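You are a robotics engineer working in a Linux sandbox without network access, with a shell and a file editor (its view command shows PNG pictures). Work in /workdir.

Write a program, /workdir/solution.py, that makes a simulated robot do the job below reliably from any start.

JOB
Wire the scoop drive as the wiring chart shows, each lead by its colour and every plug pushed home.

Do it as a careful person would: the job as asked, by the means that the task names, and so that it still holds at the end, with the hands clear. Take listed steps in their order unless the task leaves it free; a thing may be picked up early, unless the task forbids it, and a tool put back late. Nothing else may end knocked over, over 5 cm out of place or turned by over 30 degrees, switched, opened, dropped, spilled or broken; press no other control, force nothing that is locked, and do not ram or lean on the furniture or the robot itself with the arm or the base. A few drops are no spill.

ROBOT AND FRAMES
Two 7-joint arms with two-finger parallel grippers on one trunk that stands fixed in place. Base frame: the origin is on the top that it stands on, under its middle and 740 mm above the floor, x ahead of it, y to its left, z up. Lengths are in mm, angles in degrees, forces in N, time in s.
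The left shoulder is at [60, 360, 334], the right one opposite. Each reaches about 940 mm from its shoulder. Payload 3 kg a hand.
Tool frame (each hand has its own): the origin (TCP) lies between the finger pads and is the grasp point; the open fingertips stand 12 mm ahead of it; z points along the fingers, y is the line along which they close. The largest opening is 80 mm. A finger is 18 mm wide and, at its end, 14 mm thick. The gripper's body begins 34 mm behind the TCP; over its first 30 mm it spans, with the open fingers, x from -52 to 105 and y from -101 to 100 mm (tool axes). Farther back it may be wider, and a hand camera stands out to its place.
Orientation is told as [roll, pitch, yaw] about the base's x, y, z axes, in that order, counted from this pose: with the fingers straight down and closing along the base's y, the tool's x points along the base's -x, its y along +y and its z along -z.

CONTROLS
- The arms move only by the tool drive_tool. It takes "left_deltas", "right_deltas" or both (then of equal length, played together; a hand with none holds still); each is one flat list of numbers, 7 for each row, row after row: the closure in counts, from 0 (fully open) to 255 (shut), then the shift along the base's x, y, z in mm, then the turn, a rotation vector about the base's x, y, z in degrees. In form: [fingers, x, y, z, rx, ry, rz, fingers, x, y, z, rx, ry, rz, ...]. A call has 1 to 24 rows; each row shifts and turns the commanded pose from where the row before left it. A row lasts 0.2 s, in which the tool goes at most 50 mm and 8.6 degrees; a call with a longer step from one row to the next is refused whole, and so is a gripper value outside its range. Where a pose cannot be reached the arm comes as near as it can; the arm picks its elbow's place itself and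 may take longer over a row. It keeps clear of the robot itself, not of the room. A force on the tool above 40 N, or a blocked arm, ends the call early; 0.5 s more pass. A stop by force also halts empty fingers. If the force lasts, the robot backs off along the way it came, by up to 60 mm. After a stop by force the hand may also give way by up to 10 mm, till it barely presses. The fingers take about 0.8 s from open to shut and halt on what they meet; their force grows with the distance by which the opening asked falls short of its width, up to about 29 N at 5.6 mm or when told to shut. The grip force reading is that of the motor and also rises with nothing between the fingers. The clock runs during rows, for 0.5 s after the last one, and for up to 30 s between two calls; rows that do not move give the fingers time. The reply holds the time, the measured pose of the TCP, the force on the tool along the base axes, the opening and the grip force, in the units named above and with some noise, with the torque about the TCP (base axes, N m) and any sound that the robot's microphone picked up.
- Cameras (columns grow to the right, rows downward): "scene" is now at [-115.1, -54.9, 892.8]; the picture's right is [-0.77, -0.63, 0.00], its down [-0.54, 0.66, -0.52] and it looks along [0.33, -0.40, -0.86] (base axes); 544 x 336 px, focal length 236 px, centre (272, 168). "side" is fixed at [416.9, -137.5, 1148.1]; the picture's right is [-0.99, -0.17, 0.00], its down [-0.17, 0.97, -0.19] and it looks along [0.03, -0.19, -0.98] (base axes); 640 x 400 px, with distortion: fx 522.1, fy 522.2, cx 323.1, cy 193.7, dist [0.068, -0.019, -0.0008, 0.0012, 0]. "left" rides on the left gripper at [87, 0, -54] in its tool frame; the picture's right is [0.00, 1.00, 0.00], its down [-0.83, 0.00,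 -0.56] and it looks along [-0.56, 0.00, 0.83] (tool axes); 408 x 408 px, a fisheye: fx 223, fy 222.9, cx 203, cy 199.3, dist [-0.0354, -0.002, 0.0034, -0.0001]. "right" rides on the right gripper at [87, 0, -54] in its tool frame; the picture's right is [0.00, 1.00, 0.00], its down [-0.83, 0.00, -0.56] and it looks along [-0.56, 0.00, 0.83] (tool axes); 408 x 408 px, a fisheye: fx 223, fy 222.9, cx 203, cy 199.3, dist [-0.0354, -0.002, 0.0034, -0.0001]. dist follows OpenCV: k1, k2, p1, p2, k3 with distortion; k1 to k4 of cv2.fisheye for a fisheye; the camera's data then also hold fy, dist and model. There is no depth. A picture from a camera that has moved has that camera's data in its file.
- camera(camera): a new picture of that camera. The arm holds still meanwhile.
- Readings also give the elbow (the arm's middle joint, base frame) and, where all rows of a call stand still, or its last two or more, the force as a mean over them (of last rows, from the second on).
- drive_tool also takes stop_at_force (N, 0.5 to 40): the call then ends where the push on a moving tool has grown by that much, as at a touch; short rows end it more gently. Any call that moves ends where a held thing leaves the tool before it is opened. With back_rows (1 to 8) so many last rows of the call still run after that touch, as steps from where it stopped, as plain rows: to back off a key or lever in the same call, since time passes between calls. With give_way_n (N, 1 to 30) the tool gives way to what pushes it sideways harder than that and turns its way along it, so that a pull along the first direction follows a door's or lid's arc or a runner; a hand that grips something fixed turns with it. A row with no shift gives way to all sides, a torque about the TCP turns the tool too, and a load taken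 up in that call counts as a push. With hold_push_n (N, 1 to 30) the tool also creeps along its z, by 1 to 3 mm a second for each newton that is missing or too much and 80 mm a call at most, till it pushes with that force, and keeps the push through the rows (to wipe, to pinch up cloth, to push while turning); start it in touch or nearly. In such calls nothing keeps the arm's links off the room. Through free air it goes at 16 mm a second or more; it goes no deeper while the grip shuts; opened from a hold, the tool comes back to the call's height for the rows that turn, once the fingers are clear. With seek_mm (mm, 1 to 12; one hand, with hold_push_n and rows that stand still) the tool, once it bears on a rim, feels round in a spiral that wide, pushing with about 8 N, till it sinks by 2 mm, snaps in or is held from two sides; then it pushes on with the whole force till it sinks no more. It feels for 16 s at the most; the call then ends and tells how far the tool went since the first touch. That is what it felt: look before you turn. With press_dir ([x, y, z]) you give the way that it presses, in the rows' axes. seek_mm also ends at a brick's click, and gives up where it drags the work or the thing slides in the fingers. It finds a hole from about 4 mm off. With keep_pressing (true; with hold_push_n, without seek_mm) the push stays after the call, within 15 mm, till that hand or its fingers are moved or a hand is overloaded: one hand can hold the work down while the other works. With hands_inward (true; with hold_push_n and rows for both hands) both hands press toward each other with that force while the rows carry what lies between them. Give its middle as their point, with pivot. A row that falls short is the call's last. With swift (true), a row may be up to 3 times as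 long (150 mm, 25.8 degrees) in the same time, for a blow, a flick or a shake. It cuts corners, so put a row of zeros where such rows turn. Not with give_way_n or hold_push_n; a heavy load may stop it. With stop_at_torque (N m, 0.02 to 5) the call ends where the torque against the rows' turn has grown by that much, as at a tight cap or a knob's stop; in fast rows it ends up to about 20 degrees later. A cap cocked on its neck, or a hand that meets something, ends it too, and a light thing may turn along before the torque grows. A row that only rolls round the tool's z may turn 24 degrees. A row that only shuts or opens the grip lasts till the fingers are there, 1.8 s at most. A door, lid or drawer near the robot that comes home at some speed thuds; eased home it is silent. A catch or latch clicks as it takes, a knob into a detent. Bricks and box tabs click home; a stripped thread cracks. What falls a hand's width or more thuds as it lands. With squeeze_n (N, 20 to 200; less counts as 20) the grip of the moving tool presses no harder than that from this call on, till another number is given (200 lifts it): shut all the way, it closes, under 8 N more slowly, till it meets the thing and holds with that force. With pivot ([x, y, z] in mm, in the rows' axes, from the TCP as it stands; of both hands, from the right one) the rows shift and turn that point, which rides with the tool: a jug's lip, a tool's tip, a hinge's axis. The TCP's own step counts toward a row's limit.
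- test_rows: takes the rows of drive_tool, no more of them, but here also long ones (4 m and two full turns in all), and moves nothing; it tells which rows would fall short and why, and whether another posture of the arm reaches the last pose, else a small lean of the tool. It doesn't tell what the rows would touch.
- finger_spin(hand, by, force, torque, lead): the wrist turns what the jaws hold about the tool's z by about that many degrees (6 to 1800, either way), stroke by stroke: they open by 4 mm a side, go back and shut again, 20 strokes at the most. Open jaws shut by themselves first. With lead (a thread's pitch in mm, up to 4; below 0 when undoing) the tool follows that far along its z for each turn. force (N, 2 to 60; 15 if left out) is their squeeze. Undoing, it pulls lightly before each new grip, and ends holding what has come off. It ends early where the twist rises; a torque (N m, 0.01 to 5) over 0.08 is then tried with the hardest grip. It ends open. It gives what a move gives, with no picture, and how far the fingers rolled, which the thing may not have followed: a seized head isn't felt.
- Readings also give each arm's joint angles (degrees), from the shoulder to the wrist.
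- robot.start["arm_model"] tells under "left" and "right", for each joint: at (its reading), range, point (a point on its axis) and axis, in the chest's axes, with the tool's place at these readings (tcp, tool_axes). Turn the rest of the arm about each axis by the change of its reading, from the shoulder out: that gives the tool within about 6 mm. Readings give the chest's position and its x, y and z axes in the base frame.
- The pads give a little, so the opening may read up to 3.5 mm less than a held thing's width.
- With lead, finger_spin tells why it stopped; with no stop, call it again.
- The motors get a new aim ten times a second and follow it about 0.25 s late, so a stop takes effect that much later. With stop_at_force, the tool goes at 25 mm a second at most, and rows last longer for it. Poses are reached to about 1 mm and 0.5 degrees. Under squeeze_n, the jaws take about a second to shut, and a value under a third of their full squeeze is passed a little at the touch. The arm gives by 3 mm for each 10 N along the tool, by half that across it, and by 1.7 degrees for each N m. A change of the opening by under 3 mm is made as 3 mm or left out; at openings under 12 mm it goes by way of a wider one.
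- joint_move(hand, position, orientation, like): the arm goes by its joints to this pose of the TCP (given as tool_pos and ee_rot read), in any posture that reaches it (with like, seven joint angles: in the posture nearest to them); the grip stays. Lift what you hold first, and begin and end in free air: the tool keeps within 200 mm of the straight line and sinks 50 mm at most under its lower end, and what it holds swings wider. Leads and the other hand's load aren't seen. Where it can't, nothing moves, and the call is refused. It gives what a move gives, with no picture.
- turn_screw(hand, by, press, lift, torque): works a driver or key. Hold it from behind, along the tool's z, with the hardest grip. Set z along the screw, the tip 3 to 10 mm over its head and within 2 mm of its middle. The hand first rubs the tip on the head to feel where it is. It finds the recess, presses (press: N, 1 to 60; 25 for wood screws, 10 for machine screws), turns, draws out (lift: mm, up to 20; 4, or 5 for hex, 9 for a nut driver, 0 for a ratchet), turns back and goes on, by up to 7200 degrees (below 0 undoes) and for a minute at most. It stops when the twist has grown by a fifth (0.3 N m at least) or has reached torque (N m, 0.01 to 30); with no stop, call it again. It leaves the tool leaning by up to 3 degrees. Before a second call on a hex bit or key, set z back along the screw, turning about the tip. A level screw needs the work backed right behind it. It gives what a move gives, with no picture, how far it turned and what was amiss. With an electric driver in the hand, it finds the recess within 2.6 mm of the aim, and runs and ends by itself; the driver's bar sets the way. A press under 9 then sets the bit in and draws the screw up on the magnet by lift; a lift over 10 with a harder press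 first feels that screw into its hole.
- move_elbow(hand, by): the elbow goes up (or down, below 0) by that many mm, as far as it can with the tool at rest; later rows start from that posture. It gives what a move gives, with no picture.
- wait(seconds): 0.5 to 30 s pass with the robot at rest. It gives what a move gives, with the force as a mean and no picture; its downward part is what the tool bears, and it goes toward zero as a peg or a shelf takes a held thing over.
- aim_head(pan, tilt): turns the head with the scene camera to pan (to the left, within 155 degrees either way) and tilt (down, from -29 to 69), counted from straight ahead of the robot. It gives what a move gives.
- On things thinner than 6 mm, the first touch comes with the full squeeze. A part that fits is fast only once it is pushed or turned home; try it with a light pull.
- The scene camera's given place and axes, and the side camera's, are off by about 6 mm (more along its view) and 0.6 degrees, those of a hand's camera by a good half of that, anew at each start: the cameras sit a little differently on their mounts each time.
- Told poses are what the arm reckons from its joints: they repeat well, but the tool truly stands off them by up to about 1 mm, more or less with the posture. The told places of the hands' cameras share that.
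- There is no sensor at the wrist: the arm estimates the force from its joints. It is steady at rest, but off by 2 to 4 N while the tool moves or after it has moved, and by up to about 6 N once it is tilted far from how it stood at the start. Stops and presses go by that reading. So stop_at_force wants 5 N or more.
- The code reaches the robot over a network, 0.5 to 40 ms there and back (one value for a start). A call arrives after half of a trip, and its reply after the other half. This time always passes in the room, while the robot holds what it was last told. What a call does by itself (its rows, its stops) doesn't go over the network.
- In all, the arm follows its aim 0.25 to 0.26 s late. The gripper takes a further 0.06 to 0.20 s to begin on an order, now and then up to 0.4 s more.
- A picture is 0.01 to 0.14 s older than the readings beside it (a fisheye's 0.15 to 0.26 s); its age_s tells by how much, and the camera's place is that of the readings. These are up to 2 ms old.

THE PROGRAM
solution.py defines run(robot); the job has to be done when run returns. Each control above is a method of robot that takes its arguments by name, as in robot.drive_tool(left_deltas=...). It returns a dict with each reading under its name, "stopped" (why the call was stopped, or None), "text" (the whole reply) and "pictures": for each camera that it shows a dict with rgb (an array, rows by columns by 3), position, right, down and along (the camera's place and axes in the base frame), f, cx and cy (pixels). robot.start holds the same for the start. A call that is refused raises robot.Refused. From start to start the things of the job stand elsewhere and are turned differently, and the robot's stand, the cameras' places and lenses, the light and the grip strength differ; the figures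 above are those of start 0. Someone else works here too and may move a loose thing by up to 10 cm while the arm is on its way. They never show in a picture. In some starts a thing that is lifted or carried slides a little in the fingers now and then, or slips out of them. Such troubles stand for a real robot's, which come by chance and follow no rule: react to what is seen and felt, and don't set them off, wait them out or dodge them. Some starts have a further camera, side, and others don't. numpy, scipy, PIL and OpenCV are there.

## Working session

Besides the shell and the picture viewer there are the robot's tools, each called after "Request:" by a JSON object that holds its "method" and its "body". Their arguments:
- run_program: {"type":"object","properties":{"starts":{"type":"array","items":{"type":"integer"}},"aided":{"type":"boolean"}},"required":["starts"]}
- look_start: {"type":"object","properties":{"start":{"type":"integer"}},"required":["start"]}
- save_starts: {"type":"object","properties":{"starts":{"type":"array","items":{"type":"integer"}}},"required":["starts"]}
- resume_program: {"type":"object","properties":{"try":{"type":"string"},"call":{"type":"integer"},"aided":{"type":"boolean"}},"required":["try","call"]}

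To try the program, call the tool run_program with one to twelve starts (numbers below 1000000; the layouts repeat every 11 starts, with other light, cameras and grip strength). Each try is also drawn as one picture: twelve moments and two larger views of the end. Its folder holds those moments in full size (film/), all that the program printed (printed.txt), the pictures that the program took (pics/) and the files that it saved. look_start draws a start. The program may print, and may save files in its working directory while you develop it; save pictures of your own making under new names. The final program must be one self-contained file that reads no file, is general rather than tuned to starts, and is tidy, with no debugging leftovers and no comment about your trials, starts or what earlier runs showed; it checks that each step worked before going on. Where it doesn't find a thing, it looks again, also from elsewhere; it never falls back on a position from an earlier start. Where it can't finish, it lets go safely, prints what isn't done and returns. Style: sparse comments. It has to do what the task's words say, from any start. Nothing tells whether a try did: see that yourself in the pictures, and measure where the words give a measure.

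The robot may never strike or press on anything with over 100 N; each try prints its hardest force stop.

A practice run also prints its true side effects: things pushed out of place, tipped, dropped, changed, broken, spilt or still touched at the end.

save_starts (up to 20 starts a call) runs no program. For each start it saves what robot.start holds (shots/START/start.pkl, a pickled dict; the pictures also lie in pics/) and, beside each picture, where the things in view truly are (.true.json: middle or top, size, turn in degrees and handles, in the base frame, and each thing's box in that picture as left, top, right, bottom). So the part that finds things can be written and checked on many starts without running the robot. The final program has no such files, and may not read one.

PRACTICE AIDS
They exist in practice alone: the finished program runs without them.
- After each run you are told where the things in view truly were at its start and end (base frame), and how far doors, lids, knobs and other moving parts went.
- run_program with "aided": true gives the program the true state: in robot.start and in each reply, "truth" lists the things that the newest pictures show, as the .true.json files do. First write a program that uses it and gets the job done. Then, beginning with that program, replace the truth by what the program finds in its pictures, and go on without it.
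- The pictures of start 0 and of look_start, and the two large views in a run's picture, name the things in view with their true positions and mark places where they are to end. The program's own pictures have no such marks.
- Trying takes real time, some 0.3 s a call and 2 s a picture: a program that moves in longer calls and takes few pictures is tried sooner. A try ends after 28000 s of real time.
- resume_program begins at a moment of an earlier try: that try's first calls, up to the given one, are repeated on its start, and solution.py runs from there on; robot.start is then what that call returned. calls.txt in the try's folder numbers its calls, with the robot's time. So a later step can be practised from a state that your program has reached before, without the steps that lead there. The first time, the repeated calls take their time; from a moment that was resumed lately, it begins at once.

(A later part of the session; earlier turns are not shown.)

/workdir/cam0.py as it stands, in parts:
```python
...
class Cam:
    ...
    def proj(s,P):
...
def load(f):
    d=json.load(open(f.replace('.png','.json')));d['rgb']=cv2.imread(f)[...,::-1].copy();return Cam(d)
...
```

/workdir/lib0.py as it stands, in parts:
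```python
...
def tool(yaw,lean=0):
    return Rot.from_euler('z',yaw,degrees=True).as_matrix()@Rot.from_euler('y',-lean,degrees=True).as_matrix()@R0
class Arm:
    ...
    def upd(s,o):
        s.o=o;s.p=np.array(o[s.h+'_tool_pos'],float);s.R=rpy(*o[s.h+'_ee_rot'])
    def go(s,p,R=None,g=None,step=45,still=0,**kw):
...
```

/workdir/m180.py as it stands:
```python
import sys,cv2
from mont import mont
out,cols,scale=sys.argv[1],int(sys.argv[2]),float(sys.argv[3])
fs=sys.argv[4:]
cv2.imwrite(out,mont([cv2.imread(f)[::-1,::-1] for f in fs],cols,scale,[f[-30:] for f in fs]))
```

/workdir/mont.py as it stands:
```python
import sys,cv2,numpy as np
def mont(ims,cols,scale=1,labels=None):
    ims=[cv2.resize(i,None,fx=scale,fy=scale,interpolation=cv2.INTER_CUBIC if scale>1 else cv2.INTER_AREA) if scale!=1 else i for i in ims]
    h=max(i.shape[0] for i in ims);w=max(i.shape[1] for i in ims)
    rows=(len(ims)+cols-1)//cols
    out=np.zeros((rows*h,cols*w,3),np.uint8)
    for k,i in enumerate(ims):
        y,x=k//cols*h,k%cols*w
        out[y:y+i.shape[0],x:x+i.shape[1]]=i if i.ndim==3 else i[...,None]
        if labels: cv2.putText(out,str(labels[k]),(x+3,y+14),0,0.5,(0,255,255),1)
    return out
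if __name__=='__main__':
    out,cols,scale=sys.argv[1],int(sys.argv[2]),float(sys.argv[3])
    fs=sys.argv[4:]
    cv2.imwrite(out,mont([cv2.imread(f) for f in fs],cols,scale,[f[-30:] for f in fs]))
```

View /workdir/v/a.png

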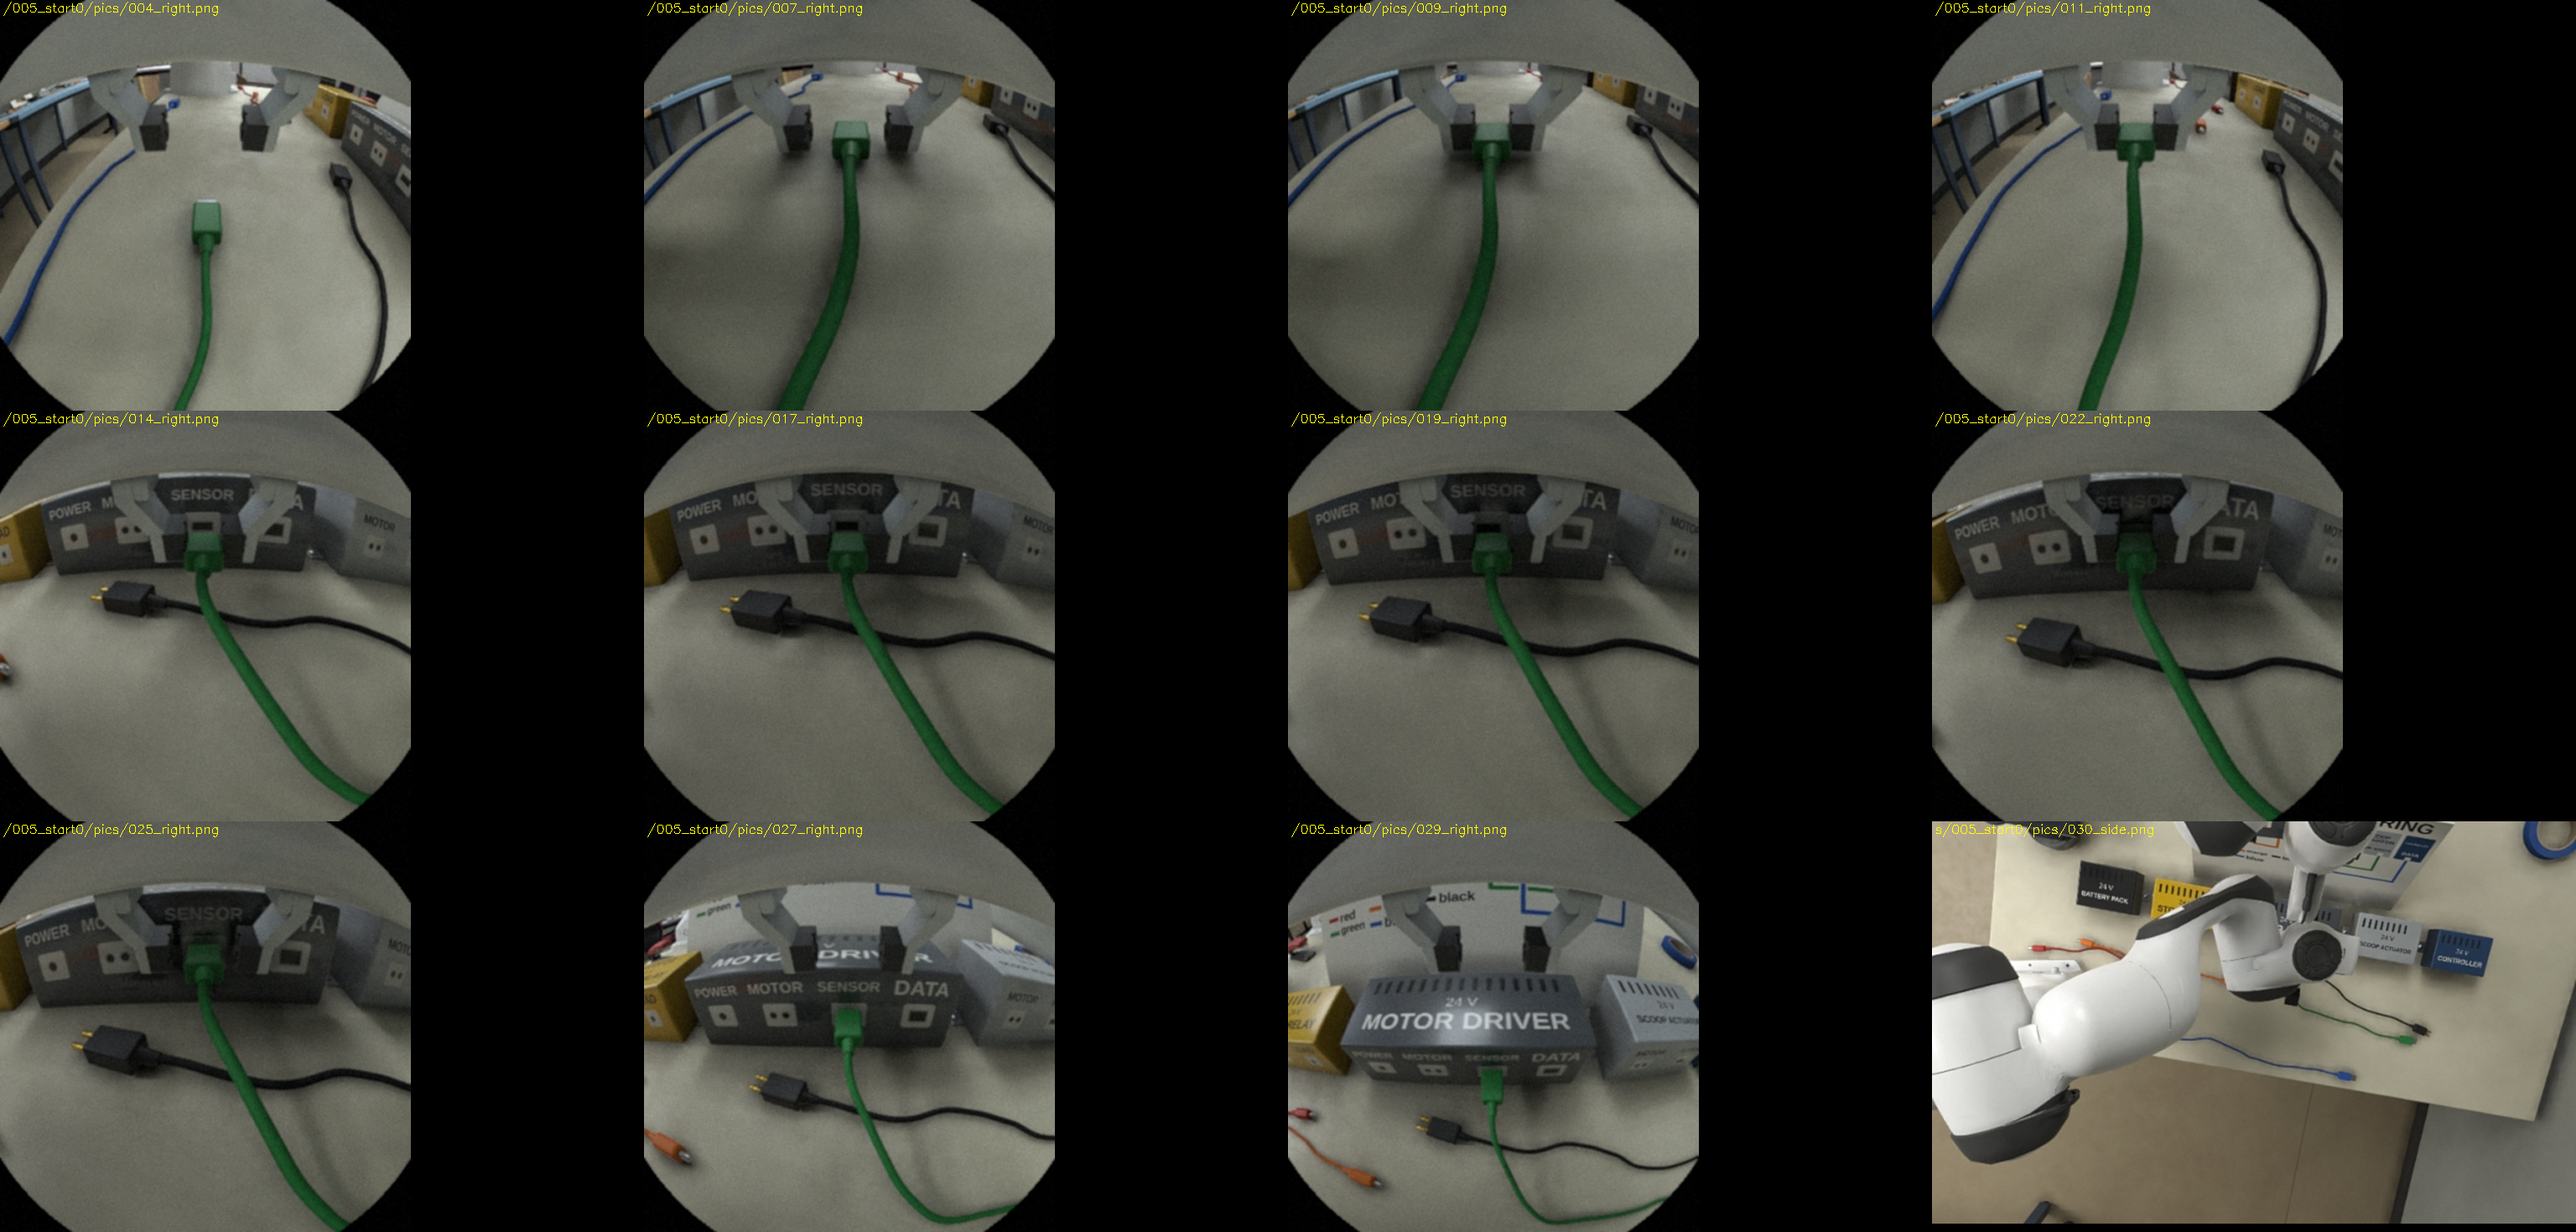

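```bash
cd /workdir; cat >> lib0.py <<'E'
def tp(o,name):
    t=o.get('truth',[]);t=t.get('things',[]) if isinstance(t,dict) else t
    return [([int(v) for v in x['centre']],x['yaw'],x['tilt'],x['foot_top_z']) for x in t if x['name']==name]
def short(o):
    return ' | '.join(l for l in o['text'].split('\n') if not l.startswith(('chest','head','clock')) and 'elbow' not in l and 'allow' not in l)
E
cat > solution.py <<'E'
exec(open('/workdir/lib0.py').read())
def run(robot):
    a=Arm(robot,'right');l=Arm(robot,'left')
    def pic(name,c='right'):
        o=robot.camera(camera=c);print('   ',tp(o,name))
    R=tool(90,16)
    a.go([472,-260,120],R)
    print(robot.test_rows(right_deltas=[0,-300,80,-70,0,0,0]))
    print(robot.test_rows(right_deltas=[0,100,0,0,0,0,0]))
    a.go([472,-194,45],R,g=255)
    o=a.go([472,-194,20],R,stop_at_force=5)
    pic('black plug')
    o=a.go(a.p+[0,0,-1],R,still=3)
    o=a.go(a.p+[0,-90,0],R,step=10)
    pic('black plug')
    a.go(a.p+[0,0,40],R)
    pic('black plug')
    a.go([450,-450,300],tool(0,0),g=0)
    o=robot.joint_move(hand='right',position=[60,-760,400],orientation=[0,0,-90],like=[-90,-20,0,130,0,70,0]);print(short(o));a.upd(o)
    l.go([400,-100,420],tool(0,0))
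    o=robot.joint_move(hand='left',position=[200,-200,250],orientation=[0,-16,90],like=[80,30,0,90,0,60,170-360]);print(short(o));l.upd(o)
    pic('red plug','left')
    l.go([138,-205,100],R)
    l.go([138,-205,44],R)
    pic('red plug','left')
    l.go([138,-172,44],R)
    print(robot.test_rows(left_deltas=[0,-30,-30,0,0,0,0]))
    robot.camera(camera='side')
E
```

```text
(no output)
```

Request:
{"method": "run_program", "body": {"starts": [0], "aided": true}}

```text
start 0: the program crashed; ended at 18 s after 15 calls; force stops 0; side effects: none; picture: runs/006_start0/film.png
truly, at the start (base frame, mm): red lead middle [143.0, -237.0, 4.0]; red plug middle [-13.0, -255.0, 7.0], turned 99.0 degrees; red plug middle [297.0, -208.0, 7.0], turned -81.0 degrees; orange lead middle [240.0, -240.0, 3.0]; orange plug middle [85.0, -225.0, 7.0], turned 84.0 degrees; orange plug middle [397.0, -256.0, 7.0], turned -96.0 degrees; black lead middle [650.0, -241.0, 3.0]; black plug middle [472.0, -196.0, 6.0], turned 76.0 degrees; black plug middle [827.0, -286.0, 6.0], turned -104.0 degrees; green lead middle [729.0, -311.0, 3.0]; green plug middle [543.0, -320.0, 6.0], turned 93.0 degrees; green plug middle [916.0, -301.0, 6.0], turned -87.0 degrees; blue lead middle [459.0, -407.0, 3.0]; blue plug middle [231.0, -396.0, 7.0], turned 87.0 degrees; blue plug middle [687.0, -418.0, 7.0], turned -93.0 degrees; wiring chart middle [496.0, 33.0, 140.0], turned 0.0 degrees
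truly, at the end (base frame, mm): red lead middle [143.0, -237.0, 4.0]; red plug middle [-13.0, -255.0, 7.0], turned 99.0 degrees; red plug middle [297.0, -208.0, 7.0], turned -81.0 degrees; orange lead middle [240.0, -240.0, 3.0]; orange plug middle [85.0, -225.0, 7.0], turned 84.0 degrees; orange plug middle [397.0, -256.0, 7.0], turned -96.0 degrees; black lead middle [650.0, -241.0, 3.0]; black plug middle [472.0, -201.0, 6.0], turned 79.0 degrees; black plug middle [827.0, -286.0, 6.0], turned -104.0 degrees; green lead middle [729.0, -311.0, 3.0]; green plug middle [543.0, -320.0, 6.0], turned 93.0 degrees; green plug middle [916.0, -301.0, 6.0], turned -87.0 degrees; blue lead middle [459.0, -407.0, 3.0]; blue plug middle [231.0, -396.0, 7.0], turned 87.0 degrees; blue plug middle [687.0, -418.0, 7.0], turned -93.0 degrees; wiring chart middle [496.0, 33.0, 140.0], turned 0.0 degrees
17.4] []
right go [ 472 -194   20] -> [ 471.5 -194.7   26.3] [0.1, -15.9, 89.9] stopped in row 1 (right hand): the force on the tool changed by as much as was asked; the commanded pose now lies on the row's line, as far along as the tool got [-0.1, 0.0, 1.6] 0.0 [12.7, 23.6, 11.4, 143.5, 55.1, 12.4, -120.9] []
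    [([472, -196, 6], 76.0, 90, [0.0, 12.0]), ([827, -286, 6], -104.0, 90, [0.0, 12.0])]
right go [ 471.5 -194.7   25.3] -> [ 472.  -194.3   26.3] [0.1, -15.9, 89.9] None [-0.5, 0.3, 3.4] 0.0 [12.7, 23.6, 11.4, 143.4, 55.1, 12.3, -120.8] []
right go [ 472.  -284.3   26.3] -> [ 471.7 -284.5   25. ] [-0.2, -16.2, 90.4] None [-1.0, 1.6, -0.9] 0.0 [2.4, 21.7, 9.5, 146.3, 54.9, 15.2, -132.7] []
    [([472, -201, 6], 79.0, 90, [0.0, 12.0]), ([827, -286, 6], -104.0, 90, [0.0, 12.0])]
right go [ 471.7 -284.5   65. ] -> [ 471.8 -284.6   65.2] [0.1, -15.8, 89.8] None [0.3, 1.2, -1.2] 0.0 [5.4, 13.8, 5.5, 149.5, 46.5, 19.8, -123.4] []
    [([472, -201, 6], 79.0, 90, [0.0, 12.0]), ([827, -286, 6], -104.0, 90, [0.0, 12.0])]
right go [ 450 -450  300] -> [ 450.1 -450.7  300.5] [0.2, -0.3, -0.2] None [1.5, -0.1, -0.9] 79.6 [-15.0, -23.7, 1.8, 148.2, 1.2, 55.3, -13.8] []
left_tool_pos: [484.3, -14.0, 362.5] | left_ee_rot: [0.1, 0.2, 0.0] | left_force: [-0.2, -0.1, -0.1] | left_wrist_torque: [-0.03, -0.11, 0.04] | left_opening: 80.0 | left_grasp_force: 0.2 | left_joint angles: [36.8, 1.9, 4.6, 111.6, -0.1, 66.7, 41.5] | right_tool_pos: [59.8, -760.1, 400.1] | right_ee_rot: [0.1, 0.0, -89.9] | right_force: [0.8, 1.0, 0.3] | right_wrist_torque: [0.14, -0.11, -0.24] | right_opening: 79.6 | right_grasp_force: 0.0 | right_joint angles: [-91.3, -28.4, 1.0, 137.0, 0.6, 71.5, -0.6]
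left go [ 400 -100  420] -> [ 399.8 -100.1  419.9] [0.2, 0.1, 0.1] None [0.3, -0.1, -0.4] 80.0 [42.7, 1.9, 11.1, 103.2, -0.5, 75.2, 54.0] []
Traceback (most recent call last):
  File "solution.py", line 21, in run
    o=robot.joint_move(hand='left',position=[200,-200,250],orientation=[0,-16,90],like=[80,30,0,90,0,60,170-360]);print(short(o));l.upd(o)
Refused: it found no way there; nothing moved
```

```bash
cd /workdir; R=$(ls -d runs/* | tail -1); head -12 $R/printed.txt | cut -c1-900;  F=($(ls $R/pics/*.png | grep -v 000_ | grep -v side)); python3 m180.py v/a.png 3 1 ${F[@]} $(ls $R/pics/*side.png | tail -1)
```

```text
right go [ 472 -260  120] -> [ 473.  -259.4  119.7] [-0.2, -16.1, 90.0] None [1.2, -1.3, 0.8] 80.0 [12.0, 4.2, 0.8, 151.4, 38.4, 25.6, -112.3] []
{'stopped': None, 'text': 'every row is in reach', 'every row is in reach': '', 'truth': [{'name': 'red lead', 'centre': [143.0, -237.0, 4.0], 'corners': [[8.0, -251.0, 7.0], [8.0, -251.0, 7.0], [275.0, -211.0, 7.0], [275.0, -211.0, 7.0]], 'top_z': 7.0}, {'name': 'red plug', 'centre': [-13.0, -255.0, 7.0], 'size': [13.0, 13.0, 48.0], 'yaw': 99.0, 'tilt': 90, 'foot_top_z': [0.0, 13.0]}, {'name': 'red plug', 'centre': [297.0, -208.0, 7.0], 'size': [13.0, 13.0, 48.0], 'yaw': -81.0, 'tilt': 90, 'foot_top_z': [0.0, 13.0]}, {'name': 'orange lead', 'centre': [240.0, -240.0, 3.0], 'corners': [[106.0, -227.0, 7.0], [375.0, -254.0, 7.0], [375.0, -254.0, 7.0], [106.0, -227.0, 7.0]], 'top_z': 7.0}, {'name': 'orange plug', 'centre': [85.0, -225.0, 7.0], 'size': [13.0, 13.0, 48.0], 'yaw': 84.0, 'tilt': 90, 'foot_top_z': [0.0, 13.0]}, {'name': 'orange plug', 'centre': [397.0, -256.0, 7.0], 'size': [13.
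{'stopped': None, 'text': 'every row is in reach', 'every row is in reach': '', 'truth': [{'name': 'red lead', 'centre': [143.0, -237.0, 4.0], 'corners': [[8.0, -251.0, 7.0], [8.0, -251.0, 7.0], [275.0, -211.0, 7.0], [275.0, -211.0, 7.0]], 'top_z': 7.0}, {'name': 'red plug', 'centre': [-13.0, -255.0, 7.0], 'size': [13.0, 13.0, 48.0], 'yaw': 99.0, 'tilt': 90, 'foot_top_z': [0.0, 13.0]}, {'name': 'red plug', 'centre': [297.0, -208.0, 7.0], 'size': [13.0, 13.0, 48.0], 'yaw': -81.0, 'tilt': 90, 'foot_top_z': [0.0, 13.0]}, {'name': 'orange lead', 'centre': [240.0, -240.0, 3.0], 'corners': [[106.0, -227.0, 7.0], [375.0, -254.0, 7.0], [375.0, -254.0, 7.0], [106.0, -227.0, 7.0]], 'top_z': 7.0}, {'name': 'orange plug', 'centre': [85.0, -225.0, 7.0], 'size': [13.0, 13.0, 48.0], 'yaw': 84.0, 'tilt': 90, 'foot_top_z': [0.0, 13.0]}, {'name': 'orange plug', 'centre': [397.0, -256.0, 7.0], 'size': [13.
right go [ 472 -194   45] -> [ 471.5 -194.    45.5] [0.1, -15.9, 89.9] None [-0.6, -1.6, 0.4] 0.0 [14.5, 19.9, 9.3, 145.0, 52.1, 14.6, -117.4] []
right go [ 472 -194   20] -> [ 471.5 -194.7   26.3] [0.1, -15.9, 89.9] stopped in row 1 (right hand): the force on the tool changed by as much as was asked; the commanded pose now lies on the row's line, as far along as the tool got [-0.1, 0.0, 1.6] 0.0 [12.7, 23.6, 11.4, 143.5, 55.1, 12.4, -120.9] []
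    [([472, -196, 6], 76.0, 90, [0.0, 12.0]), ([827, -286, 6], -104.0, 90, [0.0, 12.0])]
right go [ 471.5 -194.7   25.3] -> [ 472.  -194.3   26.3] [0.1, -15.9, 89.9] None [-0.5, 0.3, 3.4] 0.0 [12.7, 23.6, 11.4, 143.4, 55.1, 12.3, -120.8] []
right go [ 472.  -284.3   26.3] -> [ 471.7 -284.5   25. ] [-0.2, -16.2, 90.4] None [-1.0, 1.6, -0.9] 0.0 [2.4, 21.7, 9.5, 146.3, 54.9, 15.2, -132.7] []
    [([472, -201, 6], 79.0, 90, [0.0, 12.0]), ([827, -286, 6], -104.0, 90, [0.0, 12.0])]
right go [ 471.7 -284.5   65. ] -> [ 471.8 -284.6   65.2] [0.1, -15.8, 89.8] None [0.3, 1.2, -1.2] 0.0 [5.4, 13.8, 5.5, 149.5, 46.5, 19.8, -123.4] []
    [([472, -201, 6], 79.0, 90, [0.0, 12.0]), ([827, -286, 6], -104.0, 90, [0.0, 12.0])]
right go [ 450 -450  300] -> [ 450.1 -450.7  300.5] [0.2, -0.3, -0.2] None [1.5, -0.1, -0.9] 79.6 [-15.0, -23.7, 1.8, 148.2, 1.2, 55.3, -13.8] []
```

View /workdir/v/a.png

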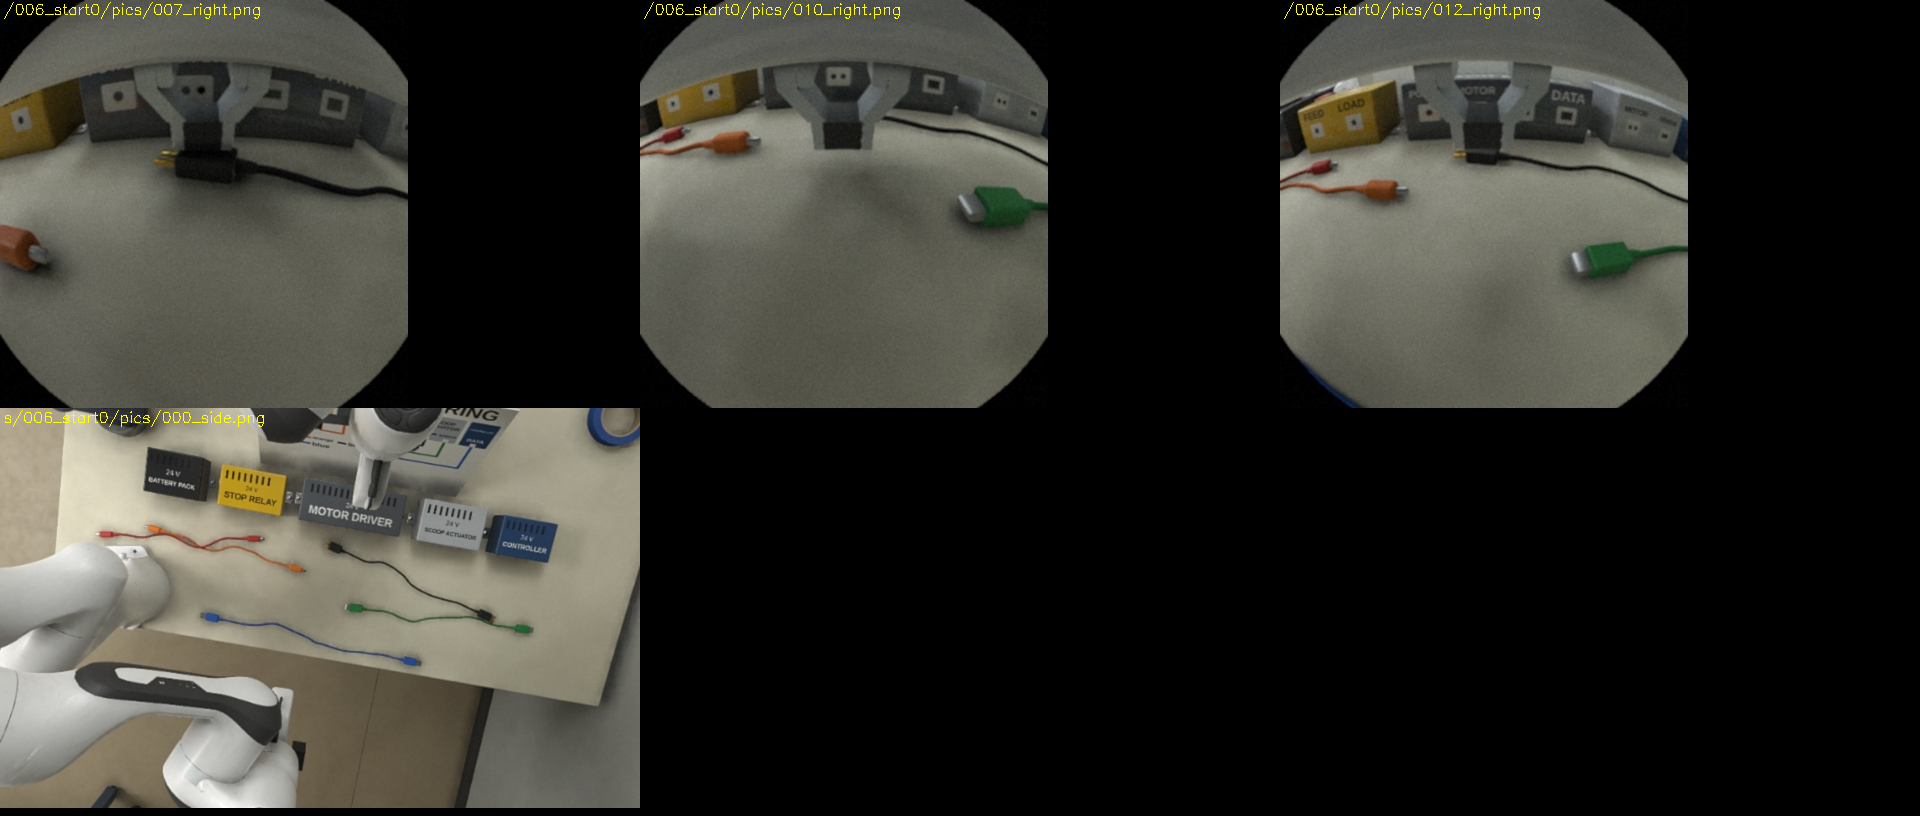

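```bash
cd /workdir; cat > t.py <<'E'
from cam0 import *
from mont import mont
ims=[]
C=np.array([[0,1,0],[-.829,0,-.559],[-.559,0,.829]])
for f,op in [('runs/004_start0/pics/030_right.png',80),('runs/005_start0/pics/004_right.png',35.8),('runs/006_start0/pics/010_right.png',0)]:
    c=load(f);c.p=np.array([87,0,-54.]);c.R=C.T
    P=np.array([[9,s*op/2,z] for s in(-1,1) for z in (12,-4)]+[[-9,s*op/2,12] for s in(-1,1)])
    uv=c.proj(P)
    im=cv2.resize(c.rgb[240:320,80:330,::-1],None,fx=7,fy=7,interpolation=cv2.INTER_CUBIC)
    im=(255*(im/255.)**.7).astype(np.uint8)
    for u,v in uv: cv2.circle(im,(int((u-80+.5)*7),int((v-240+.5)*7)),3,(0,0,255),-1)
    ims.append(im[100:460])
cv2.imwrite('v/a.png',mont(ims,1))
E
python3 t.py
```

```text
(no output)
```

View /workdir/v/a.png

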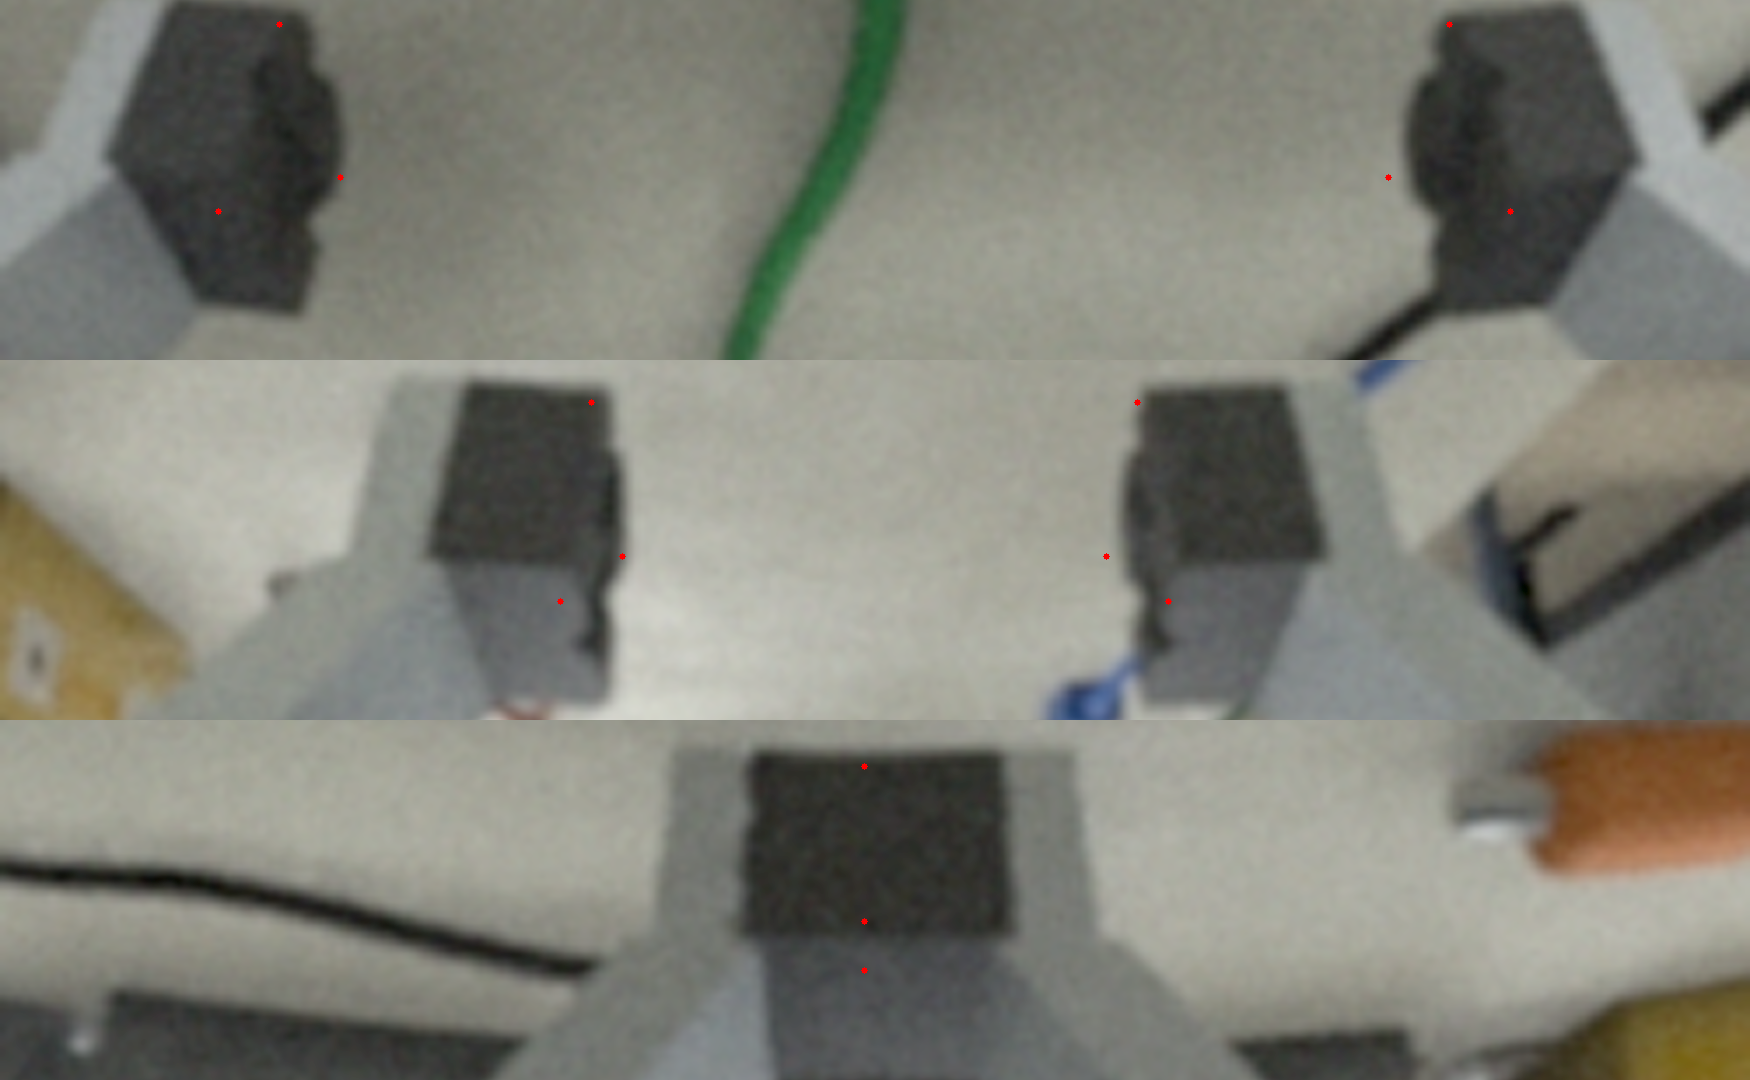

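```bash
cd /workdir; cat > solution.py <<'E'
exec(open('/workdir/lib0.py').read())
import sys
def run(robot):
    sys.stdout=open('log.txt','w')
    a=Arm(robot,'right');l=Arm(robot,'left')
    T=robot.start['truth'];face=[t for t in T if t['name']=='wiring chart'][0]['centre'][1]-183
    data=[]
    def pic(arm,tag):
        o=robot.camera(camera=arm.h);data.append(dict(tag=tag,hand=arm.h,pic=o['pictures'][arm.h],pos=arm.o[arm.h+'_tool_pos'],rot=arm.o[arm.h+'_ee_rot'],opening=arm.o[arm.h+'_opening'],truth=o['truth']))
    def Ry(t): return Rot.from_euler('y',t,degrees=True).as_matrix()
    l.go([l.p[0],l.p[1],440],tool(0,0));l.go([450,150,480],tool(0,0))
    a.go([550,-330,240],tool(90,-10),still=2);pic(a,'s1')
    a.go([780,-330,240],Ry(-5)@tool(90,-10),still=2);pic(a,'s2')
    a.go([370,-330,240],Ry(20)@tool(90,-10),still=2);pic(a,'s0')
    a.go([500,face-120,260],tool(90,35),still=2);pic(a,'chart')
    a.go([370,face-70,100],Ry(20)@tool(90,15),still=2);pic(a,'k0')
    a.go([500,face-70,100],tool(90,15),still=2);pic(a,'k1')
    a.go([740,face-70,100],tool(90,15),still=2);pic(a,'k2')
    a.go([600,-330,120],tool(90,0),still=2);pic(a,'c80')
    a.go([600,-330,120],tool(90,0),g=180,still=6);pic(a,'c20')
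    for t in T:
        if 'plug' in t['name']:
            c=np.array(t['centre']);yaw=t['yaw']+90
            if 420<c[0]<860 and t['name'][:3]!='red':
                a.go(a.p*[1,1,0]+[0,0,110],a.R,g=100)
                if abs(yaw-90)>45: a.go(a.p,tool(90,16))
                a.go(c*[1,1,0]+[0,0,75 if c[1]>face-130 else 55],tool(yaw,0),still=2);pic(a,'p '+t['name'])
    a.go(a.p*[1,1,0]+[0,0,200],a.R,g=0)
    a.go([450,-450,330],tool(45,0));a.go(a.p,tool(0,0))
    o=robot.joint_move(hand='right',position=[60,-760,400],orientation=[0,0,-90],like=[-90,-20,0,130,0,70,0]);a.upd(o)
    l.go([300,-60,420],tool(-60,0))
    l.go([280,-260,240],tool(-90,-10),still=2);pic(l,'ls')
    l.go([280,-280,120],tool(-90,0),still=2);pic(l,'c80')
    l.go([280,-280,120],tool(-90,0),g=180,still=6);pic(l,'c20')
    l.go([200,face-130,100],tool(-90,30),still=2);pic(l,'lk')
    l.go([138,face-60,100],tool(-90,-16),still=2)
    l.go([138,face-55,46],tool(-90,-16),still=2);pic(l,'ls0')
    l.go([138,face-20,46],tool(-90,-16),still=2)
    pickle.dump(data,open('data.pkl','wb'));sys.stdout.flush()
E
```

```text
(no output)
```

Request:
{"method": "run_program", "body": {"starts": [2], "aided": true}}

```text
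start 2: the program ran to its end; ended at 76 s after 57 calls; force stops 0; side effects: none; picture: runs/007_start2/film.png
truly, at the start (base frame, mm): red lead middle [285.0, -449.0, 4.0]; red plug middle [129.0, -461.0, 7.0], turned 92.0 degrees; red plug middle [443.0, -456.0, 7.0], turned -94.0 degrees; orange lead middle [300.0, -263.0, 3.0]; orange plug middle [144.0, -273.0, 7.0], turned 94.0 degrees; orange plug middle [456.0, -250.0, 7.0], turned -85.0 degrees; black lead middle [672.0, -296.0, 7.0]; black plug middle [493.0, -269.0, 6.0], turned 72.0 degrees; black plug middle [849.0, -274.0, 7.0], turned -76.0 degrees; green lead middle [578.0, -329.0, 5.0]; green plug middle [395.0, -336.0, 6.0], turned 86.0 degrees; green plug middle [762.0, -310.0, 6.0], turned -87.0 degrees; blue lead middle [532.0, -448.0, 3.0]; blue plug middle [305.0, -464.0, 7.0], turned 93.0 degrees; blue plug middle [760.0, -438.0, 7.0], turned -86.0 degrees; wiring chart middle [490.0, -16.0, 140.0], turned 0.0 degrees
truly, at the end (base frame, mm): red lead middle [285.0, -449.0, 4.0]; red plug middle [129.0, -461.0, 7.0], turned 92.0 degrees; red plug middle [443.0, -456.0, 7.0], turned -94.0 degrees; orange lead middle [300.0, -263.0, 3.0]; orange plug middle [144.0, -273.0, 7.0], turned 94.0 degrees; orange plug middle [456.0, -250.0, 7.0], turned -85.0 degrees; black lead middle [672.0, -296.0, 7.0]; black plug middle [493.0, -269.0, 6.0], turned 72.0 degrees; black plug middle [849.0, -274.0, 7.0], turned -76.0 degrees; green lead middle [578.0, -329.0, 5.0]; green plug middle [395.0, -336.0, 6.0], turned 86.0 degrees; green plug middle [762.0, -310.0, 6.0], turned -87.0 degrees; blue lead middle [532.0, -448.0, 3.0]; blue plug middle [305.0, -464.0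, 7.0], turned 93.0 degrees; blue plug middle [760.0, -438.0, 7.0], turned -86.0 degrees; wiring chart middle [490.0, -16.0, 140.0], turned 0.0 degrees
```

```bash
cd /workdir; R=$(ls -d runs/* | tail -1); cat $R/log.txt | cut -c1-200 | tail -14;  F=($(ls $R/pics/*.png | grep -v 000_ | grep -v side)); python3 m180.py v/a.png 5 .9 ${F[@]}
```

```text
right go [ 762.6 -309.6  110. ] -> [ 762.  -309.7  110.1] [0.2, 0.0, 2.7] None [1.6, -2.2, -1.3] 48.3 [33.8, 50.3, -37.7, 87.5, 35.6, 54.6, -17.7] []
right go [ 762.  -309.7  110.1] -> [ 762.5 -309.6  109.9] [-0.3, -15.9, 90.3] None [0.9, -0.5, -2.5] 48.3 [14.3, 44.4, -16.5, 88.1, 34.9, 53.3, -110.1] []
right go [ 760. -438.   55.] -> [ 760.5 -438.    55.1] [0.2, -0.1, 3.9] None [0.1, -0.6, -1.0] 48.3 [22.7, 56.7, -36.9, 85.6, 40.2, 51.4, -31.3] []
right go [ 760.5 -438.   200. ] -> [ 760.2 -438.7  200. ] [0.1, -0.1, 3.9] None [1.3, -0.7, -1.6] 80.0 [27.0, 44.1, -43.9, 86.3, 33.0, 63.0, -28.0] []
right go [ 450 -450  330] -> [ 449.8 -449.7  329.4] [-0.4, -0.1, 44.8] None [1.8, -1.3, -1.4] 80.0 [37.4, -37.4, -45.5, 144.1, -28.3, 66.5, -34.4] []
right go [ 449.8 -449.7  329.4] -> [ 450.2 -449.7  329.5] [0.1, 0.3, 0.0] None [1.5, 0.0, -2.0] 80.0 [28.4, -32.4, -37.9, 144.2, -21.3, 64.4, 4.7] []
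left go [300 -60 420] -> [299.2 -59.7 419.3] [-0.4, 0.0, -59.8] None [-0.3, 1.1, 0.1] 80.0 [43.7, -14.5, 14.9, 121.0, 4.3, 73.0, -2.9] []
left go [ 280 -260  240] -> [ 279.8 -259.3  240.2] [0.4, 10.0, -89.9] None [-1.4, 0.8, -0.6] 80.0 [56.0, 30.8, 19.1, 88.8, -13.5, 72.0, -11.2] []
left go [ 280 -280  120] -> [ 280.3 -279.9  119.8] [-0.1, 0.4, -90.3] None [0.5, 0.2, 1.7] 80.0 [55.0, 39.0, 18.4, 96.5, -15.6, 47.5, -10.0] []
left go [ 280 -280  120] -> [ 279.8 -280.3  119.7] [-0.2, -0.3, -89.8] None [0.6, -0.9, 0.2] 23.7 [54.8, 38.7, 18.5, 97.1, -15.5, 46.5, -9.7] []
left go [ 200. -329.  100.] -> [ 244.9 -301.7  112. ] [0.2, -13.1, -89.9] None [0.9, -0.4, 1.5] 23.7 [55.4, 37.7, 19.4, 105.1, -16.5, 27.2, -6.2] []
left go [ 138. -259.  100.] -> [ 245.1 -301.4  111.6] [0.1, -13.1, -89.9] None [0.9, 0.6, 1.6] 23.7 [55.3, 37.8, 19.5, 105.1, -16.4, 27.2, -6.4] []
left go [ 138. -254.   46.] -> [ 245.1 -301.4  111.7] [0.1, -13.0, -89.9] None [1.0, 0.6, 1.5] 23.7 [55.3, 37.7, 19.5, 105.1, -16.4, 27.2, -6.4] []
left go [ 138. -219.   46.] -> [ 245.1 -301.5  111.7] [0.1, -13.0, -89.9] None [0.9, 0.6, 1.6] 23.7 [55.3, 37.7, 19.5, 105.1, -16.4, 27.2, -6.4] []
```

View /workdir/v/a.png

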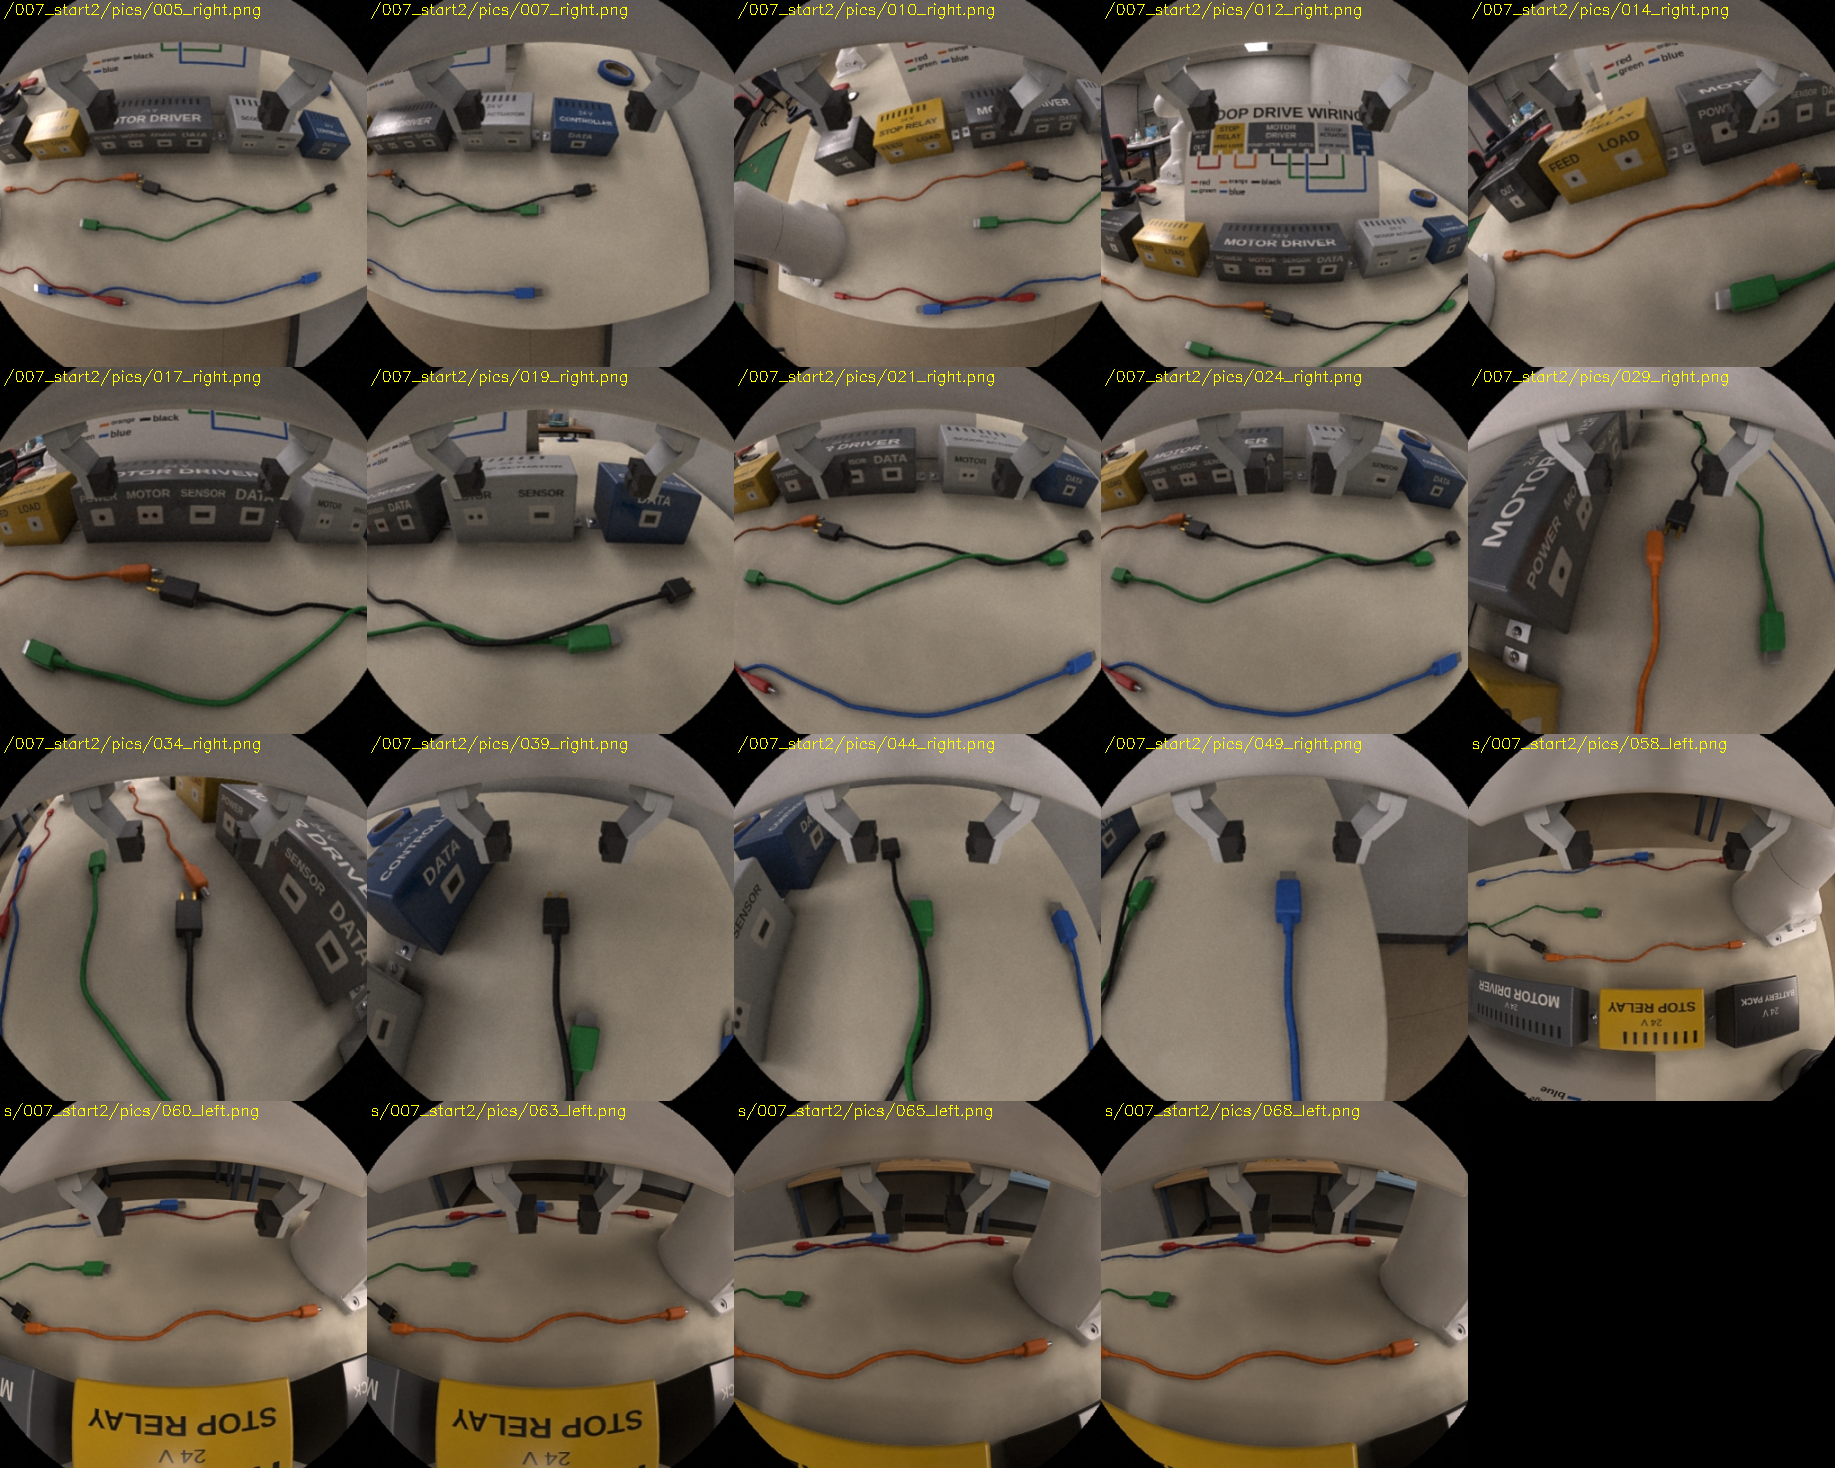

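```bash
cd /workdir; cp solution.py collect.py; cat > solution.py <<'E'
exec(open('/workdir/lib0.py').read())
import sys
def run(robot):
    sys.stdout=open('log.txt','w')
    a=Arm(robot,'right');l=Arm(robot,'left')
    def Ry(t): return Rot.from_euler('y',t,degrees=True).as_matrix()
    l.go([l.p[0],l.p[1],440],tool(0,0))
    l.go([300,-60,420],tool(-60,0))
    for q1 in (-90,-125):
        c,s=np.cos(np.radians(q1)),np.sin(np.radians(q1))
        o=robot.joint_move(hand='right',position=[60+400*c,-360+400*s,400],orientation=[0,0,q1],like=[q1,-20,0,130,0,70,0]);a.upd(o);print(o['right_joint angles'])
        l.go([250,-190,150],tool(-90,-10),g=200)
        for roll in (0,20):
          for lean in (0,8,16):
            R=Ry(roll)@tool(-90,-lean)
            w=Rot.from_matrix(R@l.R.T).as_rotvec(degrees=True)
            rows=[200,*(np.array([138,-180,44])-l.p),*w]+[200,0,-5,0,0,0,0]*22
            o=robot.test_rows(left_deltas=[float(v) for v in rows]);print(q1,roll,lean,o['text'][:420])
    sys.stdout.flush()
E
```

```text
(no output)
```

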